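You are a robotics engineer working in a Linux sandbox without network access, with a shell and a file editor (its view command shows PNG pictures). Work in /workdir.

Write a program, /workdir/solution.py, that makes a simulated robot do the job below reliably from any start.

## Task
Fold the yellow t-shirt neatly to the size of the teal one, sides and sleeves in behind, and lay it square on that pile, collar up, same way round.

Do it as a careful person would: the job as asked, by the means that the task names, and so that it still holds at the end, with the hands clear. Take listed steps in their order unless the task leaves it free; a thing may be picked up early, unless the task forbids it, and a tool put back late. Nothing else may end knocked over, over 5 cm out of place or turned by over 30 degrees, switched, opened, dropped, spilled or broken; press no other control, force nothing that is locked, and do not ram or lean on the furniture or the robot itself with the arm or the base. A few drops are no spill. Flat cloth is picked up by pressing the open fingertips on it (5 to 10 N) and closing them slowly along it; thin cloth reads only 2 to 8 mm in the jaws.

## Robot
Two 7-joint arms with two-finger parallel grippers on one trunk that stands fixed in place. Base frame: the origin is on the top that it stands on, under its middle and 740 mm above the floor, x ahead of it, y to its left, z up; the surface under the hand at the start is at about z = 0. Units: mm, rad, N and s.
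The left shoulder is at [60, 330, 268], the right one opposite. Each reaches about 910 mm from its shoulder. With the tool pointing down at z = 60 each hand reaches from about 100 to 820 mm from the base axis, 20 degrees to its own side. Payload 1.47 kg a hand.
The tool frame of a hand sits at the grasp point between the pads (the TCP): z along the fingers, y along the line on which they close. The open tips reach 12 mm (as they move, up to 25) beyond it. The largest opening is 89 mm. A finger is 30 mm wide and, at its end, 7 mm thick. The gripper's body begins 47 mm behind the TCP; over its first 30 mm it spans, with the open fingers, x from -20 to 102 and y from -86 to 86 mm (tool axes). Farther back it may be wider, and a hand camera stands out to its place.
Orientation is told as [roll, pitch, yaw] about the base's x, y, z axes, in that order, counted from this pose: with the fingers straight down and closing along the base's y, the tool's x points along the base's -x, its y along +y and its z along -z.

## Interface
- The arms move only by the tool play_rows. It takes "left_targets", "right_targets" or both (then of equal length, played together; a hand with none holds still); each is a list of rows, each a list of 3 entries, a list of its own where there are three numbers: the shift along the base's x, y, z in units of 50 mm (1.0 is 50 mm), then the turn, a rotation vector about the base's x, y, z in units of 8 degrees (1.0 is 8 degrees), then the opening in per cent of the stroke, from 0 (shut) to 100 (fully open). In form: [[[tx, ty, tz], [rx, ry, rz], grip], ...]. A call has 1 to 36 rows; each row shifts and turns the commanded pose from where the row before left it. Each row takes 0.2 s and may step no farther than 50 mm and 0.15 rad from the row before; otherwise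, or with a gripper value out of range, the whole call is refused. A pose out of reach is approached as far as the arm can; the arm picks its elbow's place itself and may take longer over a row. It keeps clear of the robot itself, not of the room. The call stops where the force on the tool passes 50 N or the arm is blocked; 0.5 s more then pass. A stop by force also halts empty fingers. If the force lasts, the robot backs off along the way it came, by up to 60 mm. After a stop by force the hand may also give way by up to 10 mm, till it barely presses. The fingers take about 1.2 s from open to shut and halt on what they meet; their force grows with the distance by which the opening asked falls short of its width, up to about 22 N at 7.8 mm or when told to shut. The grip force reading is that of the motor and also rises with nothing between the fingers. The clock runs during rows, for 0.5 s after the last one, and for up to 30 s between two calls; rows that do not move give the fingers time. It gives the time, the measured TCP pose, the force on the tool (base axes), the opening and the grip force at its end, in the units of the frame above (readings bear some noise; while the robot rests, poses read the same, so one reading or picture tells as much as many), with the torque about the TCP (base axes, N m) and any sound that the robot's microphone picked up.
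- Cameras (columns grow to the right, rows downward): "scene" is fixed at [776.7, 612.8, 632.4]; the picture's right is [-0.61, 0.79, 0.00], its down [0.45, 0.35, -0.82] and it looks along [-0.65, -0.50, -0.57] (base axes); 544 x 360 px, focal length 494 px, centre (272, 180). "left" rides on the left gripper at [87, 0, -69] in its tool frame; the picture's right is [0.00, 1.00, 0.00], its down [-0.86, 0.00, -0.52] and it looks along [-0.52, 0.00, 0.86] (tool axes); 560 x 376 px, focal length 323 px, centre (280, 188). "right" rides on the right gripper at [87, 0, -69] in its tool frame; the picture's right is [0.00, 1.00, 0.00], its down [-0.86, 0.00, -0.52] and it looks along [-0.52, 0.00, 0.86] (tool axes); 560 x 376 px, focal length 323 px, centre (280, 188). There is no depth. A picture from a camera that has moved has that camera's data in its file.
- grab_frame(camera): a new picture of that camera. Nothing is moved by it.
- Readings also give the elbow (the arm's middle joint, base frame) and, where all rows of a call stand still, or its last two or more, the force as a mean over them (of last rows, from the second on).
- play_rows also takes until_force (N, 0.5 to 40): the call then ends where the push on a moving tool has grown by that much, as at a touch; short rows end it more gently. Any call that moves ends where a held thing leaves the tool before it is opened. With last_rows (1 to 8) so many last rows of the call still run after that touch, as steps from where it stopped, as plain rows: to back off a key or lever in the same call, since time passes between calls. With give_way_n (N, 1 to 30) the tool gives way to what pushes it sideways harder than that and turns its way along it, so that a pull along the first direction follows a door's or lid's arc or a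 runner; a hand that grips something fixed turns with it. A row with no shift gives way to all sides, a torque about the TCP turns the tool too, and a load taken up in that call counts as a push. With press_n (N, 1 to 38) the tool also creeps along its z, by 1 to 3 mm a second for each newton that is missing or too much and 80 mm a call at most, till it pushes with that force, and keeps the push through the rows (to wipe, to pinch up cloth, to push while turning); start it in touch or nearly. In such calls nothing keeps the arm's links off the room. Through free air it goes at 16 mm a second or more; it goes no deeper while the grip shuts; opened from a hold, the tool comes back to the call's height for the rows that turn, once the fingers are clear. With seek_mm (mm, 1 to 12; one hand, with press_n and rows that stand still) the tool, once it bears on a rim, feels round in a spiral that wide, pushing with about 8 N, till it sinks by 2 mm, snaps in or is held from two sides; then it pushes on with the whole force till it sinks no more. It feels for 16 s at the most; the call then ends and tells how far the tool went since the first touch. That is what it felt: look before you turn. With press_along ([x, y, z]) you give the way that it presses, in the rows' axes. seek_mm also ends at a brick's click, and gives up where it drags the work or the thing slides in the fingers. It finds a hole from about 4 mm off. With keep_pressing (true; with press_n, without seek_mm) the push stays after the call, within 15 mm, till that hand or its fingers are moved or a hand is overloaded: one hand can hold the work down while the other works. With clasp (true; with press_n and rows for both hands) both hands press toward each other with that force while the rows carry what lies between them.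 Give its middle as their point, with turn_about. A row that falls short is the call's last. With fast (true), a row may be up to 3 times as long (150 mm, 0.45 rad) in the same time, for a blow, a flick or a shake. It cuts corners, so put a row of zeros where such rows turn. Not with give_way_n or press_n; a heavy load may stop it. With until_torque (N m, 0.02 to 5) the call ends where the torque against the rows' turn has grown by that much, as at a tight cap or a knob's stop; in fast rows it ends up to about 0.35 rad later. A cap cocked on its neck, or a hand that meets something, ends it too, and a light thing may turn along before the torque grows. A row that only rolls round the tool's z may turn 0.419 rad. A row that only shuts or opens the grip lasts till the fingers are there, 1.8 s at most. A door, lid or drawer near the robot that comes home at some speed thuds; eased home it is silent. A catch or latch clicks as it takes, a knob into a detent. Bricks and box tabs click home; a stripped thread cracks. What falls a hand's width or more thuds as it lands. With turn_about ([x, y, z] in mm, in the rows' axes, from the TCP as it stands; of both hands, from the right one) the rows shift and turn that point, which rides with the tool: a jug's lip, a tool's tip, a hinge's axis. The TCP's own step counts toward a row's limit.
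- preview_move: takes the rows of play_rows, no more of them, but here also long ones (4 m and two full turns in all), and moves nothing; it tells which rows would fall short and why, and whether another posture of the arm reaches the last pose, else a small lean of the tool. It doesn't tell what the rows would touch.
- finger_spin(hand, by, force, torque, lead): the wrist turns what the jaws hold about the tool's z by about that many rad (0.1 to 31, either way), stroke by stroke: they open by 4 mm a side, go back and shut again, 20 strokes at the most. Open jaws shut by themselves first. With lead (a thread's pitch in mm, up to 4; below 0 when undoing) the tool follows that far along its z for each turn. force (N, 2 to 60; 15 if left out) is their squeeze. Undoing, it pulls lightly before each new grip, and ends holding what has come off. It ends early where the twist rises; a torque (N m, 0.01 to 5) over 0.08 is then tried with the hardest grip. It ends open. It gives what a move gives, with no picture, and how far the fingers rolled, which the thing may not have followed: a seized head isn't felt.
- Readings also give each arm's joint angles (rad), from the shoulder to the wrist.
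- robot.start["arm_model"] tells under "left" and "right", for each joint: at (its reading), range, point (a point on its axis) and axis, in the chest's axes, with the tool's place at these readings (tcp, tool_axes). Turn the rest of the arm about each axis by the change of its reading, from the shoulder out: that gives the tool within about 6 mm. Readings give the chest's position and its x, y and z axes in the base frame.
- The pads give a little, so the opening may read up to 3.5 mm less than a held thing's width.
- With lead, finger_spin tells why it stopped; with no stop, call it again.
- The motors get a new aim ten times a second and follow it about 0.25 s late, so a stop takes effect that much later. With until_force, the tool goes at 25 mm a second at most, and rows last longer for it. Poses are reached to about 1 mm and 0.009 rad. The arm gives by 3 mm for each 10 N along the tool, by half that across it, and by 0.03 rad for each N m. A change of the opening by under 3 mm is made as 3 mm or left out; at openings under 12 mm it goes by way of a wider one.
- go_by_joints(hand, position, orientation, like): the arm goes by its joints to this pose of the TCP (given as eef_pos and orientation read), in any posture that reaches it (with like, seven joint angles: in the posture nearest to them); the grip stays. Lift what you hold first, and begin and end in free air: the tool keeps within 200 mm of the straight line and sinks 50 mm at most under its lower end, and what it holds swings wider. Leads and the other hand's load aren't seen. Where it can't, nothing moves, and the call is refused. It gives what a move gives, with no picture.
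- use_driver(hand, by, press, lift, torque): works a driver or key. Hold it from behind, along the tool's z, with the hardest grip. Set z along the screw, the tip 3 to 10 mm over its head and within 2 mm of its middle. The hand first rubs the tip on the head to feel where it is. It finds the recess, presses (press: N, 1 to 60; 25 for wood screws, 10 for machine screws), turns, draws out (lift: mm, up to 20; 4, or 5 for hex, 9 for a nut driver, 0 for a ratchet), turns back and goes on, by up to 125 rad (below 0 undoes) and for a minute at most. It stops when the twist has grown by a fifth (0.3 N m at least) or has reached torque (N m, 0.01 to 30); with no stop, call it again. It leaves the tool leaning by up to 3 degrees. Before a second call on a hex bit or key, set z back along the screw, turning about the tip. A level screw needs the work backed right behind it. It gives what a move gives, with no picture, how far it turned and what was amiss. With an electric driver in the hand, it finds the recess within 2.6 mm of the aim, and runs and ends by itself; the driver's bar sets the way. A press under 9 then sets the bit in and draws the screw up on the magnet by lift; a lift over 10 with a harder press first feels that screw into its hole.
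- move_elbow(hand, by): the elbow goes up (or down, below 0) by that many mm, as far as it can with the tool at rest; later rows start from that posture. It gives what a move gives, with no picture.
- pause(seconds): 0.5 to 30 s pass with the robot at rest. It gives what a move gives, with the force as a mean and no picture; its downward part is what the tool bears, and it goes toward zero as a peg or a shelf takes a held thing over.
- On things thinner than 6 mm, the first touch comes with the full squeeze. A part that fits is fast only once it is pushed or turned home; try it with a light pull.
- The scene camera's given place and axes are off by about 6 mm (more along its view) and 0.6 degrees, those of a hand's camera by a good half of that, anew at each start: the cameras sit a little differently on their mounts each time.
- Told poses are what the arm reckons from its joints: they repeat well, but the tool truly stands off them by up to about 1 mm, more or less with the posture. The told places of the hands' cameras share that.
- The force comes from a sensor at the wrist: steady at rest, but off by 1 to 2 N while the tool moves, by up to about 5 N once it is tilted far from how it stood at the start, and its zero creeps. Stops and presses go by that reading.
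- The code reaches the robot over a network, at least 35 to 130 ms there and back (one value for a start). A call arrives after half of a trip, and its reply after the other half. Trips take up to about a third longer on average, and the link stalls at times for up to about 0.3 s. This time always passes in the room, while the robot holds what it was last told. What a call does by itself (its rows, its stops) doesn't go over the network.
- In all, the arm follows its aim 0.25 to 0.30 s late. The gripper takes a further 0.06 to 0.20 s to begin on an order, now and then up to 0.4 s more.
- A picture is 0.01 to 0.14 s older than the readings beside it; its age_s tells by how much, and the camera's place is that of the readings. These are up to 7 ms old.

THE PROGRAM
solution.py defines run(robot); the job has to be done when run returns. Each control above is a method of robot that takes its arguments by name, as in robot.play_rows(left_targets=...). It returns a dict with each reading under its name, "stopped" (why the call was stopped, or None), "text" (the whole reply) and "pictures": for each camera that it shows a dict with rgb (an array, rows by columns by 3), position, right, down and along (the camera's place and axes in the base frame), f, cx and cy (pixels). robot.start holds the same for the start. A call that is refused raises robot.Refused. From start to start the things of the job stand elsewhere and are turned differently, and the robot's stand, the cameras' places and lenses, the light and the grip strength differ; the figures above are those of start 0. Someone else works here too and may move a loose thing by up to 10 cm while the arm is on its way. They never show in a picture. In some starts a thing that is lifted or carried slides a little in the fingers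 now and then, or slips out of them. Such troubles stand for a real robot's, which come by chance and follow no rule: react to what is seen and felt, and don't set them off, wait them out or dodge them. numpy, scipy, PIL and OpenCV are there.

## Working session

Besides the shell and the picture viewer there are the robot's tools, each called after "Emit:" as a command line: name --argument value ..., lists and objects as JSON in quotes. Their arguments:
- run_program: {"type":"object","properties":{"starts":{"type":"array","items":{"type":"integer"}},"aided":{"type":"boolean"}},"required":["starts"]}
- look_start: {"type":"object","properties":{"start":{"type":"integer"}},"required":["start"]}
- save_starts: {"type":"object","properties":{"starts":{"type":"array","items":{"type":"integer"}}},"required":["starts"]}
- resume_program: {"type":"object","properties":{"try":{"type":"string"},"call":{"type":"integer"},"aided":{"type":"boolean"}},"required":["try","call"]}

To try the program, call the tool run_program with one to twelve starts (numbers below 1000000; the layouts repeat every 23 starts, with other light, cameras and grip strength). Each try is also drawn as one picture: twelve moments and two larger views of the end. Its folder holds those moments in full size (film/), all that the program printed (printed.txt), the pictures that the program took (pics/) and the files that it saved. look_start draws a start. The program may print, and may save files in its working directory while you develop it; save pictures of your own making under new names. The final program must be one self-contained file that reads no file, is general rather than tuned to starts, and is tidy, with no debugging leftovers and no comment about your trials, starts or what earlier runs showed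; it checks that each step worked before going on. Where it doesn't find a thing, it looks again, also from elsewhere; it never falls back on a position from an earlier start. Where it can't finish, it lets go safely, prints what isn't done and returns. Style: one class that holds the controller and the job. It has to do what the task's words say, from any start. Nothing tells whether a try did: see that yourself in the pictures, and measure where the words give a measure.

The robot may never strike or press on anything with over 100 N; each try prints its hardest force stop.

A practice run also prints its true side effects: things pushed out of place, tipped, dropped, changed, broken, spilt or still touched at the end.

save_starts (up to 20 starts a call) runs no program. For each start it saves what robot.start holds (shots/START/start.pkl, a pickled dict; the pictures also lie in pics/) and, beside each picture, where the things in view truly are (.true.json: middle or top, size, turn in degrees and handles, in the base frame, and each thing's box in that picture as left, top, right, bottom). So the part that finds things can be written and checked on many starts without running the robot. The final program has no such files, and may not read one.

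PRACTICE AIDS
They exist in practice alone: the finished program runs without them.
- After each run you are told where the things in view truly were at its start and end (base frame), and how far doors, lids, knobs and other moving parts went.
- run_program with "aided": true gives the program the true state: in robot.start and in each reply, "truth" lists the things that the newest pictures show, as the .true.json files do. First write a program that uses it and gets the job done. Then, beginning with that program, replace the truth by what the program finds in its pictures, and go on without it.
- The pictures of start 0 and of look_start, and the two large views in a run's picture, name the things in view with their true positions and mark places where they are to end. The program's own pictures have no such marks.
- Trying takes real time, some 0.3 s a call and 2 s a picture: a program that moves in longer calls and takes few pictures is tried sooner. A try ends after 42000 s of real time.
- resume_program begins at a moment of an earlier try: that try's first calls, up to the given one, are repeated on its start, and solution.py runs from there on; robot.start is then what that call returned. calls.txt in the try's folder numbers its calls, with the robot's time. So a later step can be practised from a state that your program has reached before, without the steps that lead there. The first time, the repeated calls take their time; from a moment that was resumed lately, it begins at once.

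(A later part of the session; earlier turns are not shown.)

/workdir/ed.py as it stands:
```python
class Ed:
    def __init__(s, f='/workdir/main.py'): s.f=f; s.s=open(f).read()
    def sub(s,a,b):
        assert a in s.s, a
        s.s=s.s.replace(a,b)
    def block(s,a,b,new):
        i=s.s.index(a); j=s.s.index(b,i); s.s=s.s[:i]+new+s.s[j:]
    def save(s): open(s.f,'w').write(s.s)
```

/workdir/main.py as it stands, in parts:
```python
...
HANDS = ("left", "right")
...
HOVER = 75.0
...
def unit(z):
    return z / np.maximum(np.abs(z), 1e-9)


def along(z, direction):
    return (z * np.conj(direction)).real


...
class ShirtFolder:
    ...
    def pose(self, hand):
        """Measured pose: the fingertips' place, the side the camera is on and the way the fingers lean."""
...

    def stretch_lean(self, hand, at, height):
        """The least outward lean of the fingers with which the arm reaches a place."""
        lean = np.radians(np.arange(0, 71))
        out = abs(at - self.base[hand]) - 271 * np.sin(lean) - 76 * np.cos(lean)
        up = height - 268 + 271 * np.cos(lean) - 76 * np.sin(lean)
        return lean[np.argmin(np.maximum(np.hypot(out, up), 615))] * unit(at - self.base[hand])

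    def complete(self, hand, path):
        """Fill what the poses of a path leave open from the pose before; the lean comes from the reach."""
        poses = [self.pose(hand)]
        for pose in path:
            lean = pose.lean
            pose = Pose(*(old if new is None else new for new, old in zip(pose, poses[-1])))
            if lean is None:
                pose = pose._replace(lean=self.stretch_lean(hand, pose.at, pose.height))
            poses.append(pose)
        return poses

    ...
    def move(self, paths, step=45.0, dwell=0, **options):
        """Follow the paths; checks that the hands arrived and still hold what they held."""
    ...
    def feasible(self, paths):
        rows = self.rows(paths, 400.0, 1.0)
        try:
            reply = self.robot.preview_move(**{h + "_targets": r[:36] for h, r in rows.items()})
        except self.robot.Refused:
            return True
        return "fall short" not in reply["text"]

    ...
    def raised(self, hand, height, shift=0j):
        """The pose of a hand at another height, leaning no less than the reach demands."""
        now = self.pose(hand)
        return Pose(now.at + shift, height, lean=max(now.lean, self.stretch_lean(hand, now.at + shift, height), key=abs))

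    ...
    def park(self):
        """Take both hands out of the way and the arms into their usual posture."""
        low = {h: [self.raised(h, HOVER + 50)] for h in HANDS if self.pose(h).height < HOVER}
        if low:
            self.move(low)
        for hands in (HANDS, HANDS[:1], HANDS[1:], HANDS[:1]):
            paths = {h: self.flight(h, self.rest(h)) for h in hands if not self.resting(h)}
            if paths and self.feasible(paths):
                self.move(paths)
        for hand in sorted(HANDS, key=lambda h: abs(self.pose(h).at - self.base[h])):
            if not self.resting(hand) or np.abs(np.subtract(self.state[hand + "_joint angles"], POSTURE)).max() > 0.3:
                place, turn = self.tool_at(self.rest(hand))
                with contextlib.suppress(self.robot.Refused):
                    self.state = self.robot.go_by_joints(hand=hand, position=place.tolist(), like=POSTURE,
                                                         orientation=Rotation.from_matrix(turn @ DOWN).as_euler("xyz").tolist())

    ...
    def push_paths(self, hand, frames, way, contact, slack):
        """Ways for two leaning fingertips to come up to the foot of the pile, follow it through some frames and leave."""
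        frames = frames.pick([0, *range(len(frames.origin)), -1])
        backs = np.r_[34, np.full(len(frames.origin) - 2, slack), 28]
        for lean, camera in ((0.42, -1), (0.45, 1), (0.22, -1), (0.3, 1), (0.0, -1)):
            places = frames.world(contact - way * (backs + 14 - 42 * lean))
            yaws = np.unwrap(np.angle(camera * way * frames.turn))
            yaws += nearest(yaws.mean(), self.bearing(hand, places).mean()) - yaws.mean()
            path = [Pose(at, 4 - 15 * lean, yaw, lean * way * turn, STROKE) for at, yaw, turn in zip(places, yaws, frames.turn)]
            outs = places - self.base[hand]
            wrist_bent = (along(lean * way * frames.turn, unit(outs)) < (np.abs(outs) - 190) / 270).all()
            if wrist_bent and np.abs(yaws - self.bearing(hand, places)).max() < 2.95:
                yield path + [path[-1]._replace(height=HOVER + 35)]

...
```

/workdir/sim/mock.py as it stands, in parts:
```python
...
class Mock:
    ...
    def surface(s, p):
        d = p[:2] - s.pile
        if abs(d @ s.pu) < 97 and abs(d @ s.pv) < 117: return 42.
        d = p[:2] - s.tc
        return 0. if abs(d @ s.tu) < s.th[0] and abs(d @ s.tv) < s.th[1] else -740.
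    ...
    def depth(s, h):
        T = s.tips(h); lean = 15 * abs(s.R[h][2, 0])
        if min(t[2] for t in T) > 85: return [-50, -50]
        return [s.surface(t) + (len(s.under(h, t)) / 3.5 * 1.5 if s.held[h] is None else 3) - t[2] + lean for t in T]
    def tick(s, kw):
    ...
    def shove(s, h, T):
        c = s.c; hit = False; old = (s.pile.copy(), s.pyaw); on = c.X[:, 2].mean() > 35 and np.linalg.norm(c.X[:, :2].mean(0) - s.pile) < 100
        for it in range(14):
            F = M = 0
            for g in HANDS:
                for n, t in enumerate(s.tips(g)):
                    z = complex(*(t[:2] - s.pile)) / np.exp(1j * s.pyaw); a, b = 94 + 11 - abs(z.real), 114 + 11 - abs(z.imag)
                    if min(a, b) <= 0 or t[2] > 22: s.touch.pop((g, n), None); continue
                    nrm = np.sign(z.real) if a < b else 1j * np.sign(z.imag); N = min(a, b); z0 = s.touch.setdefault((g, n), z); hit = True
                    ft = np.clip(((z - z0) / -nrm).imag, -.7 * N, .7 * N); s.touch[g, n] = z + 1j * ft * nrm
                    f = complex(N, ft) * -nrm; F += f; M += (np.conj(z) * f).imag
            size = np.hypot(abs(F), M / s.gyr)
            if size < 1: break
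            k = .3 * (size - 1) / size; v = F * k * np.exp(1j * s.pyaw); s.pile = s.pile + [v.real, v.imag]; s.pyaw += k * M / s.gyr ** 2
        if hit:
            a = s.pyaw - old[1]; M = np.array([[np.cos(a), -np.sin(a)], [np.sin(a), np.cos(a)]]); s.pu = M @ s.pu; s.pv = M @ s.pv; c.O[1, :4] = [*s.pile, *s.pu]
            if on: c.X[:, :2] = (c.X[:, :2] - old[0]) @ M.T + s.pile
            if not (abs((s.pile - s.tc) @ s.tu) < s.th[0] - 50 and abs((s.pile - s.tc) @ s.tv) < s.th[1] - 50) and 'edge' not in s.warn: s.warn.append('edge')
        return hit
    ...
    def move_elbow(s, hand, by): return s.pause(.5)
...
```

```bash
cd /workdir; python3 - <<'E'
from ed import Ed
e=Ed()
e.block('''    def stretch_lean(self''','''    def complete(''','''    def stretch_lean(self, hand, at, height):
        """The least lean of the fingers, away from the arm's base or towards it, with which the arm reaches a place."""
        lean = np.radians(sorted(range(-12, 71), key=abs))
        out = abs(at - self.base[hand]) - 271 * np.sin(lean) - 76 * np.cos(lean)
        wrist = np.hypot(out, height - 268 + 271 * np.cos(lean) - 76 * np.sin(lean))
        return lean[np.argmin(np.abs(wrist - wrist.clip(140, 615)))] * unit(at - self.base[hand])

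''')
e.block('''        low = {h: [self.raised(h, HOVER + 50)]''','''        for hands in (HANDS, HANDS[:1]''','''        for hands in (HANDS, HANDS[:1], HANDS[1:]):
            low = {h: [self.raised(h, HOVER + 50)] for h in hands if self.pose(h).height < HOVER}
            try:
                if low:
                    self.move(low)
            except Hitch:
                for hand in low:
                    with contextlib.suppress(self.robot.Refused):
                        self.state = self.robot.move_elbow(hand=hand, by=300)
''')
e.sub('''            if paths and self.feasible(paths):
                self.move(paths)
        for hand in sorted''','''            if paths and self.feasible(paths):
                with contextlib.suppress(Hitch):
                    self.move(paths)
        for hand in sorted''')
e.sub('''            wrist_bent = (along(lean * way * frames.turn, unit(outs)) < (np.abs(outs) - 190) / 270).all()
            if wrist_bent and''','''            most = np.interp(np.abs(outs), (200, 280, 470, 720), (0, 0.28, 0.28, 0.7))
            if (along(lean * way * frames.turn, unit(outs)) < most).all() and''')
e.save()
m=Ed('/workdir/sim/mock.py')
m.sub("        return [s.surface(t) + (len(","        return [s.surface(t) * (not (t[2] < 22 and lean > 2)) + (len(")
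m.sub("a, b = 94 + 11 - abs(z.real), 114 + 11 - abs(z.imag)","o = 14 - 30 * abs(s.R[g][2, 0]); a, b = 94 + o - abs(z.real), 114 + o - abs(z.imag)")
m.save()
E
awk '/^NOTE.*fold folds=.1.0, -1.0, 0/{f=1} /cannot be reached/{exit} f' /tmp/mock/start2/log.txt | cut -c1-200 | grep -v "legs\|#.*n=" | tail; grep -v "#.*n=[0-9]* L.*w[0-9./]*$" /tmp/mock/start7/log.txt | tail -42 | head -24 | cut -c1-220;  grep "plan span\|NOTE" /tmp/mock/start6/log.txt | head -24 | cut -c1-200
```

```text
NOTE 9 fold folds=[1.0, -1.0, 0.0] misfit=11.23 box=[207.92, 226.33] at (211+84j) -26
  pile (422+246j) yaw -98 size (189+229j) true None
  #244 preview stack/stack/plan_stack/plan_take/approach/feasible: would fall short: row 6 (the arm would meet the other arm)
  pile (420+240j) yaw -100 size (189+229j) true None
  #256 preview stack/stack/plan_stack/plan_take/approach/feasible: would fall short: row 6 (the arm would meet the other arm)
  #521 [37|742.5] step/inspect/park n=19 R[259, -567, 324] F[0, 0, 0] w89.0/0
NOTE 22 fold folds=[1.0] misfit=7.48 box=[314.65, 436.48] at (588+4j) -180
  took {'left': ((-0+0j), 619, 28), 'right': ((-0+0j), 215, 20)}
  pile (305+493j) yaw 39 size (186+226j) true None
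  #544 [38|772.6] step/inspect/park n=22 R[259, -567, 324] F[0, 0, 0] w89.0/0
NOTE 23 fold folds=[1.0] misfit=6.69 box=[314.54, 437.74] at (588+4j) -180
  took {'left': ((-0+0j), 619, 28), 'right': ((-0+0j), 215, 20)}
  pile (305+493j) yaw 39 size (186+226j) true None
  #564 [40|800.0] step/inspect/park n=19 R[259, -568, 324] F[0, 0, 0] w89.0/0
NOTE 24 fold folds=[1.0] misfit=7.39 box=[314.87, 436.52] at (588+4j) -180
  took {'left': ((-0+0j), 618, 28), 'right': ((-0+0j), 215, 20)}
  pile (305+493j) yaw 39 size (186+226j) true None
  #587 [41|830.1] step/inspect/park n=22 R[259, -568, 324] F[0, 0, 0] w89.0/0
NOTE 25 fold folds=[1.0] misfit=6.87 box=[314.58, 436.5] at (588+4j) -180
  took {'left': ((-0+0j), 618, 28), 'right': ((-0+0j), 215, 20)}
  pile (305+493j) yaw 39 size (186+226j) true None
  #607 [42|857.5] step/inspect/park n=19 R[259, -567, 324] F[0, 0, 0] w89.0/0
NOTE 26 fold folds=[1.0] misfit=7.4 box=[314.7, 436.49] at (588+4j) -180
  took {'left': ((-0+0j), 619, 28), 'right': ((-0+0j), 215, 20)}
  pile (305+492j) yaw 39 size (186+226j) true None
  #627 [44|884.9] step/inspect/park n=19 R[259, -567, 324] F[0, 0, 0] w89.0/0
NOTE 27 fold folds=[1.0] misfit=7.35 box=[314.36, 436.44] at (588+4j) -180
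  took {'left': ((-0+0j), 619, 28), 'right': ((-0+0j), 215, 20)}
  pile (305+493j) yaw 39 size (186+226j) true None
NOTE 1 spread score=-2024.0 hems=[0.0, 0.0] sleeves=[0.0, 0.0] front=0.0 misfit=inf ends=[] at (191+741j) -28
NOTE 2 drawn score=401.6 ends=[(373.44+291.84j), (340.52-108.41j)]
NOTE 3 drawn score=484.61 ends=[(374.59-284.37j), (416.49+198.42j)]
  plan span 455 cost 28 at (150+315j) way 180 side 1 swap False
NOTE 4 spread score=808.0 hems=[0.0, 1.0] sleeves=[1.0, 1.0] front=0.0 misfit=182.37 ends=[(150+550.3j), (150+79.7j)] at (374+462j) -141
  plan span 460 cost 40 at (60+315j) way -160 side 1 swap False
  plan span 460 cost 43 at (60-315j) way 160 side 1 swap False
  plan span 460 cost 45 at (120-315j) way 180 side 1 swap False
  plan span 460 cost 117 at (195+450j) way 50 side -1 swap False
  plan span 460 cost 122 at (195-450j) way -50 side -1 swap False
  plan span 460 cost 161 at (240+375j) way 40 side -1 swap False
  plan span 458 cost 43 at (60+315j) way -160 side 1 swap False
  plan span 458 cost 45 at (120-315j) way 180 side 1 swap False
  plan span 458 cost 45 at (120+315j) way 180 side 1 swap False
  plan span 294 cost 92 at (60+0j) way 160 side 1 swap False
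  plan span 294 cost 95 at (60+0j) way -160 side 1 swap False
  plan span 294 cost 95 at (60+0j) way -160 side 1 swap False
NOTE 5 drawn score=481.11 ends=[(373.4+289.8j), (329.83-189.33j)]
  plan span 451 cost 28 at (150+315j) way 180 side 1 swap False
NOTE 6 spread score=800.0 hems=[1.0, 0.0] sleeves=[1.0, 1.0] front=1.0 misfit=181.14 ends=[(150+548.6j), (150+81.5j)] at (364+170j) 138
  plan span 454 cost 45 at (120-315j) way 180 side 1 swap False
  plan span 454 cost 45 at (120+315j) way 180 side 1 swap False
  plan span 454 cost 49 at (60-315j) way 160 side 1 swap False
  plan span 454 cost 117 at (195-450j) way -50 side -1 swap False
```

```bash
cd /workdir; ls; wc -l main.py; sed -n 1,420p main.py
```

```text
base.py
dev.py
devtail.py
ed.py
exp.py
m.sh
main.py
main_008.py
main_010.py
main_014.py
main_v0.py
mi.sh
mk.py
mm.sh
mock0.py
mon.log
mon.sh
mosaic.py
pics
pk.py
reach.json
runs
sheet.py
shots
sim
solution.py
start0
t009.py
t011.py
t012.py
t_fold.py
t_rec.py
t_rec2.py
t_room.py
t_stack.py
t_table.py
view
viz.py
1457 main.py
"""Spread the yellow t-shirt, fold it to the size of the teal one and lay it on that pile.

Places and directions on the table are complex numbers, x + iy in mm.  Places on the shirt are
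u + iv: u across from its middle, v down from its collar.  A Frame maps the one to the other.
"""
import contextlib
import itertools
from collections import namedtuple

import cv2
import numpy as np
from scipy.ndimage import distance_transform_edt
from scipy.spatial import cKDTree
from scipy.spatial.transform import Rotation

HANDS = ("left", "right")
OTHER = {"left": "right", "right": "left"}
SIDE = {"left": 1, "right": -1}
DOWN = np.diag([-1.0, 1.0, -1.0])
STROKE = 89.0
TIP = 24.0
TIP_BY_GAP = (22, 44, 62, 89), (24.5, 23.3, 20.0, 12.0)
FINGER = 7.0
HOVER = 75.0
PILE_TOP = 42.0
PILE_RIM = 10 + 14j
POSTURE = [-0.87, -0.58, 0.0, 2.29, 0.0, 1.43, 0.0]

CELL = 2.0
CORNER = -200 - 900j
GRID = CORNER + CELL * (np.arange(640)[:, None] + 1j * np.arange(1000))

COLLAR, SHOULDER, SLEEVE, CUFF, ARMPIT, HEM = 49 + 0j, 140 + 44j, 248 + 112j, 204 + 196j, 160 + 186j, 158 + 437j
HALF = np.array([10j, COLLAR, 55 + 12j, SHOULDER, SLEEVE, CUFF, ARMPIT, HEM])
PATTERN = np.r_[HALF, -HALF[:0:-1].conj()]

# One half of the table area that the shirt brushes over when it is laid down behind two hands.
DIAGONAL_DRAPE = np.array([250 + 20j, 170 - 310j])
SLEEVE_DRAPE = np.array([240 + 20j, 240 - 60j, 170 - 90j, 170 - 330j])
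SIDE_DRAPE = np.array([190 + 20j, 220 - 300j, 170 - 400j])
HEM_DRAPE = np.array([160 + 20j, 160 - 225j, 215 - 225j, 225 - 360j, 130 - 422j])

Pose = namedtuple("Pose", "at height yaw lean gap", defaults=(None, None, None, None, None))
Grasp = namedtuple("Grasp", "edge out depth gap")
Plan = namedtuple("Plan", "grasps level flight carry")
Lay = namedtuple("Lay", "cost grasps frame side span drape swap", defaults=[False])
View = namedtuple("View", "seen cloth ink teal rim")
Top = namedtuple("Top", "frame size rim printed")


class Hitch(Exception):
    """A step did not work out."""


class Frame(namedtuple("Frame", "origin turn")):
    def world(self, w):
        return self.origin + self.turn * w

    def local(self, z):
        return (z - self.origin) / self.turn

    def pick(self, index):
        return Frame(self.origin[index], self.turn[index])

    def off(self, other):
        """How far this frame is from another, counting a radian as 150 mm."""
        return np.abs(self.origin - other.origin) + 150 * np.abs(self.turn - other.turn)

    def advanced(self, shift, angle):
        """This frame after a steady motion, given in its own axes."""
        return Frame(self.world(shift * np.exp(0.5j * angle) * np.sinc(angle / 2 / np.pi)), self.turn * np.exp(1j * angle))

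    def motion_to(self, goal):
        angle = np.angle(goal.turn / self.turn)
        return self.local(goal.origin) * np.exp(-0.5j * angle) / np.sinc(angle / 2 / np.pi), angle


def unit(z):
    return z / np.maximum(np.abs(z), 1e-9)


def along(z, direction):
    return (z * np.conj(direction)).real


def across(z, direction):
    return (z * np.conj(direction)).imag


def flank(w, side):
    return side * np.real(w) + 1j * np.imag(w)


def xy(z):
    return np.stack([np.real(z), np.imag(z)], -1)


def nearest(angle, to, period=2 * np.pi):
    return to + (angle - to + period / 2) % period - period / 2


def short(margin, wanted=0.0):
    return np.maximum(wanted - margin, 0.0)


def pinch_cost(margin):
    return short(margin, 12) + 0.1 * short(margin, 70)


def best_few(cost, frames, count):
    """Indices of the cheapest frames that differ clearly from one another."""
    cost, found = cost.copy(), []
    for _ in range(count):
        found.append(cost.argmin())
        cost[frames.off(frames.pick(found[-1])) < 80] = np.inf
    return found


def off_segment(z, a, b):
    return np.abs(a + (b - a) * np.clip(((z - a) / (b - a + 1e-9)).real, 0, 1) - z)


def trace(polygon, step):
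    """Evenly spaced points round a closed polygon."""
    loop = np.r_[polygon, polygon[:1]]
    length = np.r_[0, np.cumsum(np.abs(np.diff(loop)))]
    return np.interp(np.arange(0, length[-1] - step / 2, step), length, loop)


def cells(z):
    k = (np.asarray(z) - CORNER) / CELL
    return (np.rint(k.real).astype(int).clip(0, GRID.shape[0] - 1),
            np.rint(k.imag).astype(int).clip(0, GRID.shape[1] - 1))


def paint(polygon):
    rows, columns = cells(polygon)
    return cv2.fillPoly(np.zeros(GRID.shape, np.uint8), [np.c_[columns, rows].astype(np.int32)], 1) > 0


def morph(mask, operation, size):
    disc = cv2.getStructuringElement(cv2.MORPH_ELLIPSE, (int(size / CELL) | 1,) * 2)
    return cv2.morphologyEx(mask.astype(np.uint8), operation, disc) > 0


def outline(mask):
    """The anticlockwise rim of the largest patch in a map, or None."""
    contours = cv2.findContours(mask.astype(np.uint8), cv2.RETR_EXTERNAL, cv2.CHAIN_APPROX_NONE)[0]
    contour = max(contours, key=cv2.contourArea, default=None)
    if contour is None or cv2.contourArea(contour) * CELL ** 2 < 900:
        return None
    rim = GRID[contour[:, 0, 1], contour[:, 0, 0]]
    rim = (np.roll(rim, 1) + rim + np.roll(rim, -1)) / 3
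    return trace(rim if across(np.roll(rim, -1), rim).sum() > 0 else rim[::-1], 4.0)


def corners(rim, reach=7, least=0.6):
    """Place, outward direction and sharpness of the convex corners of a rim."""
    ahead, behind = unit(np.roll(rim, -reach) - rim), unit(rim - np.roll(rim, reach))
    bend = np.angle(ahead * behind.conj())
    peak = np.max([np.roll(bend, k) for k in range(-reach, reach + 1)], axis=0)
    return [(rim[k], unit(behind[k] - ahead[k]), bend[k]) for k in np.nonzero((bend == peak) & (bend > least))[0]]


def register(rim, shape, frame, limits=(30, 20, 14, 10, 8, 8)):
    """Move a frame so that the polygon lies on the rim; gives the frame and the rim points that agree."""
    points = trace(shape, 4.0)
    tangents, tree = unit(np.roll(points, -1) - np.roll(points, 1)), cKDTree(xy(points))
    heading = unit(np.roll(rim, -3) - np.roll(rim, 3))
    for limit in limits:
        w = frame.local(rim)
        distance, k = tree.query(xy(w))
        agree = (distance < limit) & (along(heading / frame.turn, tangents[k]) > 0.9)
        if agree.sum() < 10:
            break
        w, k = w[agree], k[agree]
        middle, normal = w.mean(), 1j * tangents[k]
        system = np.c_[normal.real, normal.imag, along(1j * (w - middle), normal) / 100]
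        step = np.linalg.solve(system.T @ system + np.eye(3), system.T @ along(w - points[k], normal))
        twist = np.exp(1j * step[2] / 100)
        frame = Frame(frame.world(middle * (1 - twist) + step[0] + 1j * step[1]), frame.turn * twist)
    return frame, agree


class ShirtFolder:
    PRESS = 7.0
    SIDE_GRASP = (20.0, 34.0)
    HEM_GRASP = (24.0, 40.0)
    PACKET_GRASP = (45.0, 62.0)
    PACKET_WIPE = 0.7
    CORNER_GRASP = (34.0, 50.0)
    WIPE = 1.0
    ROLL = 0.0
    ARC = 0.33
    ALLOW = 3.0
    HALF_ALLOW = 6.0
    HALF_ARC = 0.3
    HALF_WIPE = 1.0
    LEAN = 0.0
    TILT = 0.12
    INSET = 24.0
    SWING = 1.5
    GYRATION = 140.0
    SLIDE_PRESS = 8.0
    PACKET_TRUST = 5.0
    END = 1
    PEEL = 110.0
    OVERSHOOT = 0.0
    DRAG = 15.0
    DROP = 22.0
    PARITY = 40.0
    MISFIT = 45.0
    FLAW = 22.0
    REFOLDS = 2
    STEPS = 30

    def __init__(self, robot):
        self.robot = robot
        self.state = robot.start
        self.base = {h: complex(*robot.start["arm_model"][h]["point"][0][:2]) for h in HANDS}
        self.gap = {h: STROKE for h in HANDS}
        self.holding = set()
        self.edges = []
        self.pile = None
        self.home = None
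        self.touched = False
        self.stacked = False
        self.seat = None
        self.neat = False
        self.size = None
        self.view = None
        self.spot = None
        self.ends = []
        self.draws = 0
        self.lays = 0
        self.swaps = 0
        self.restarts = 0
        self.hitches = 0
        self.refolds = 0
        self.unfit = []
        self.frame = None
        self.folds = []

    # ------------------------------------------------------------------ moving

    def bearing(self, hand, at):
        return np.angle(at - self.base[hand])

    def tool(self, hand):
        """Measured place and rotation of the tool frame."""
        turn = Rotation.from_euler("xyz", self.state[hand + "_orientation"]).as_matrix() @ DOWN
        return np.array(self.state[hand + "_eef_pos"], float), turn

    def pose(self, hand):
        """Measured pose: the fingertips' place, the side the camera is on and the way the fingers lean."""
        place, turn = self.tool(hand)
        tip = place + TIP * turn[:, 2]
        at = complex(*tip[:2])
        lean = unit(complex(*turn[:2, 2])) * np.arccos(np.clip(-turn[2, 2], -1, 1))
        upright = Rotation.from_rotvec([-lean.imag, lean.real, 0]).apply(turn[:, 0])
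        wound = self.bearing(hand, at) + SIDE[hand] * self.state[hand + "_joint angles"][6]
        return Pose(at, tip[2], nearest(np.arctan2(upright[1], upright[0]), wound), lean, self.gap[hand])

    @staticmethod
    def tool_at(pose):
        turn = Rotation.from_rotvec([pose.lean.imag, -pose.lean.real, 0]) * Rotation.from_euler("z", pose.yaw + np.pi)
        turn = turn.as_matrix() @ DOWN
        return np.r_[xy(pose.at), pose.height] - TIP * turn[:, 2], turn

    def stretch_lean(self, hand, at, height):
        """The least lean of the fingers, away from the arm's base or towards it, with which the arm reaches a place."""
        lean = np.radians(sorted(range(-12, 71), key=abs))
        out = abs(at - self.base[hand]) - 271 * np.sin(lean) - 76 * np.cos(lean)
        wrist = np.hypot(out, height - 268 + 271 * np.cos(lean) - 76 * np.sin(lean))
        return lean[np.argmin(np.abs(wrist - wrist.clip(140, 615)))] * unit(at - self.base[hand])

    def complete(self, hand, path):
        """Fill what the poses of a path leave open from the pose before; the lean comes from the reach."""
        poses = [self.pose(hand)]
        for pose in path:
            lean = pose.lean
            pose = Pose(*(old if new is None else new for new, old in zip(pose, poses[-1])))
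            if lean is None:
                pose = pose._replace(lean=self.stretch_lean(hand, pose.at, pose.height))
            poses.append(pose)
        return poses

    def rows(self, paths, step, turn, dwell=0):
        """Rows for play_rows that take the hands along paths of equally many poses."""
        poses = {h: self.complete(h, path) for h, path in paths.items()}
        rows = {h: [] for h in paths}
        last = {h: self.tool(h) for h in paths}
        for k in range(len(next(iter(paths.values())))):
            legs = {h: (poses[h][k], poses[h][k + 1]) for h in paths}
            count = int(max(max(np.hypot(abs(b.at - a.at), b.height - a.height) / step,
                                (abs(b.yaw - a.yaw) + abs(b.lean - a.lean)) / turn) for a, b in legs.values())) + 1
            for (h, (a, b)), share in itertools.product(legs.items(), np.arange(1, count + 1) / count):
                place, rotation = self.tool_at(Pose(*(p + (q - p) * share for p, q in zip(a, b))))
                spin = Rotation.from_matrix(rotation @ last[h][1].T).as_rotvec(degrees=True)
                rows[h].append([((place - last[h][0]) / 50).tolist(), (spin / 8).tolist(), float(b.gap / STROKE * 100)])
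                last[h] = place, rotation
        return {h: r + [[[0, 0, 0], [0, 0, 0], r[-1][2]]] * dwell for h, r in rows.items()}

    def play(self, rows, **options):
        """Run rows, in as many calls as it takes; False if cloth that merely clung to empty fingers ended them early."""
        for k in range(0, len(next(iter(rows.values()))), 36):
            part = {h: r[k:k + 36] for h, r in rows.items()}
            self.state = self.robot.play_rows(**{h + "_targets": r for h, r in part.items()}, **options)
            self.gap.update({h: r[-1][2] * STROKE / 100 for h, r in part.items()})
            if self.state["stopped"]:
                if "until_force" in options:
                    break
                if self.holding or "left the tool" not in self.state["stopped"]:
                    raise Hitch(self.state["stopped"])
                return False
        return True

    def move(self, paths, step=45.0, dwell=0, **options):
        """Follow the paths; checks that the hands arrived and still hold what they held."""
        poses = {h: self.complete(h, path) for h, path in paths.items()}
        self.touched |= any(self.off_pile(pose.at) < 200 for hand in self.holding & set(poses) for pose in poses[hand])
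        if not self.play(self.rows(paths, step, 0.135, dwell), **options):
            track = np.array([[(*xy(p.at), p.height) for p in path] for path in poses.values()])
            now = np.array([[(*xy(p.at), p.height)] for p in map(self.pose, poses)])
            legs, done = np.diff(track, axis=1), now - track[:, :-1]
            detour = np.linalg.norm(done, axis=2) + np.linalg.norm(legs - done, axis=2) - np.linalg.norm(legs, axis=2)
            return self.move({h: path[detour.sum(axis=0).argmin() + 1:] for h, path in poses.items()}, step, dwell, **options)
        for hand in self.holding:
            if self.gap[hand] == 0 and self.state[hand + "_gripper_width"] < 0.7:
                raise Hitch(f"the cloth slipped from the {hand} hand")
        for hand, path in poses.items():
            now = self.pose(hand)
            if not options and np.hypot(abs(now.at - path[-1].at), now.height - path[-1].height) > 30:
                raise Hitch(f"the {hand} hand fell short")

    def feasible(self, paths):
        rows = self.rows(paths, 400.0, 1.0)
        try:
            reply = self.robot.preview_move(**{h + "_targets": r[:36] for h, r in rows.items()})
        except self.robot.Refused:
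            return True
        return "fall short" not in reply["text"]

    def swing(self, hand, start, end, heights):
        """Poses at the given heights on the way from one place to another, round the arm's base and the mast."""
        base, poses = self.base[hand], []
        for k, height in enumerate(heights):
            share = (k + 1) / (len(heights) + 1)
            radius = np.interp(share, (0, 1), (abs(start - base), abs(end - base)))
            angle = np.interp(share, (0, 1), (self.bearing(hand, start), self.bearing(hand, end)))
            at = base + max(radius, 250) * np.exp(1j * angle)
            poses.append(Pose(max(at.real, min(170, 340 - 1.2 * abs(at.imag))) + 1j * at.imag, height))
        return poses

    def raised(self, hand, height, shift=0j):
        """The pose of a hand at another height, leaning no less than the reach demands."""
        now = self.pose(hand)
        return Pose(now.at + shift, height, lean=max(now.lean, self.stretch_lean(hand, now.at + shift, height), key=abs))

    def flight(self, hand, goal):
        """Poses that take a hand to a goal, well above the table."""
        now, goal = self.pose(hand), self.complete(hand, [goal])[-1]
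        path, shares = [self.raised(hand, max(now.height, HOVER + 25))], np.array([1, 2]) / 3
        heights = np.maximum(now.height + (goal.height - now.height) * shares, HOVER + 45)
        for share, pose in zip(shares, self.swing(hand, now.at, goal.at, heights)):
            lean = max(now.lean + (goal.lean - now.lean) * share, self.stretch_lean(hand, *pose[:2]), key=abs)
            path.append(pose._replace(yaw=now.yaw + (goal.yaw - now.yaw) * share, lean=lean, gap=goal.gap))
        return path + [goal]

    def rest(self, hand):
        angle = SIDE[hand] * np.radians(50)
        return Pose(self.base[hand] + 310 * np.exp(1j * angle), 300.0, angle, 0j, STROKE)

    def approach(self, goals, then=None):
        """Flight paths to the goals if they, and the paths to follow, can be run; an idle hand makes way."""
        paths = {h: self.flight(h, goal) + (then[h] if then else []) for h, goal in goals.items()}
        idle = [h for h in HANDS if h not in goals and h not in self.holding]
        for hand in idle:
            paths[hand] = self.flight(hand, self.rest(hand)) + [Pose()] * (len(paths[OTHER[hand]]) - 4)
        return {h: path[:4] for h, path in paths.items()} if self.feasible(paths) else None

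    def fly(self, goals):
        paths = self.approach(goals)
        if paths is None and not self.holding:
            self.park()
            paths = self.approach(goals)
        if paths is None:
            raise Hitch("no clear way for the arms")
        self.move(paths)

    def park(self):
        """Take both hands out of the way and the arms into their usual posture."""
        for hands in (HANDS, HANDS[:1], HANDS[1:]):
            low = {h: [self.raised(h, HOVER + 50)] for h in hands if self.pose(h).height < HOVER}
            try:
                if low:
                    self.move(low)
            except Hitch:
                for hand in low:
                    with contextlib.suppress(self.robot.Refused):
                        self.state = self.robot.move_elbow(hand=hand, by=300)
        for hands in (HANDS, HANDS[:1], HANDS[1:], HANDS[:1]):
            paths = {h: self.flight(h, self.rest(h)) for h in hands if not self.resting(h)}
            if paths and self.feasible(paths):
                with contextlib.suppress(Hitch):
                    self.move(paths)
        for hand in sorted(HANDS, key=lambda h: abs(self.pose(h).at - self.base[h])):
            if not self.resting(hand) or np.abs(np.subtract(self.state[hand + "_joint angles"], POSTURE)).max() > 0.3:
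                place, turn = self.tool_at(self.rest(hand))
                with contextlib.suppress(self.robot.Refused):
                    self.state = self.robot.go_by_joints(hand=hand, position=place.tolist(), like=POSTURE,
                                                         orientation=Rotation.from_matrix(turn @ DOWN).as_euler("xyz").tolist())

    def resting(self, hand):
        return abs(self.pose(hand).at - self.rest(hand).at) < 20

    # ------------------------------------------------------------------ seeing

    def picture(self, hand, level=0.0):
        """Maps of one camera's colours on the plane at a height, and of where they are valid."""
```

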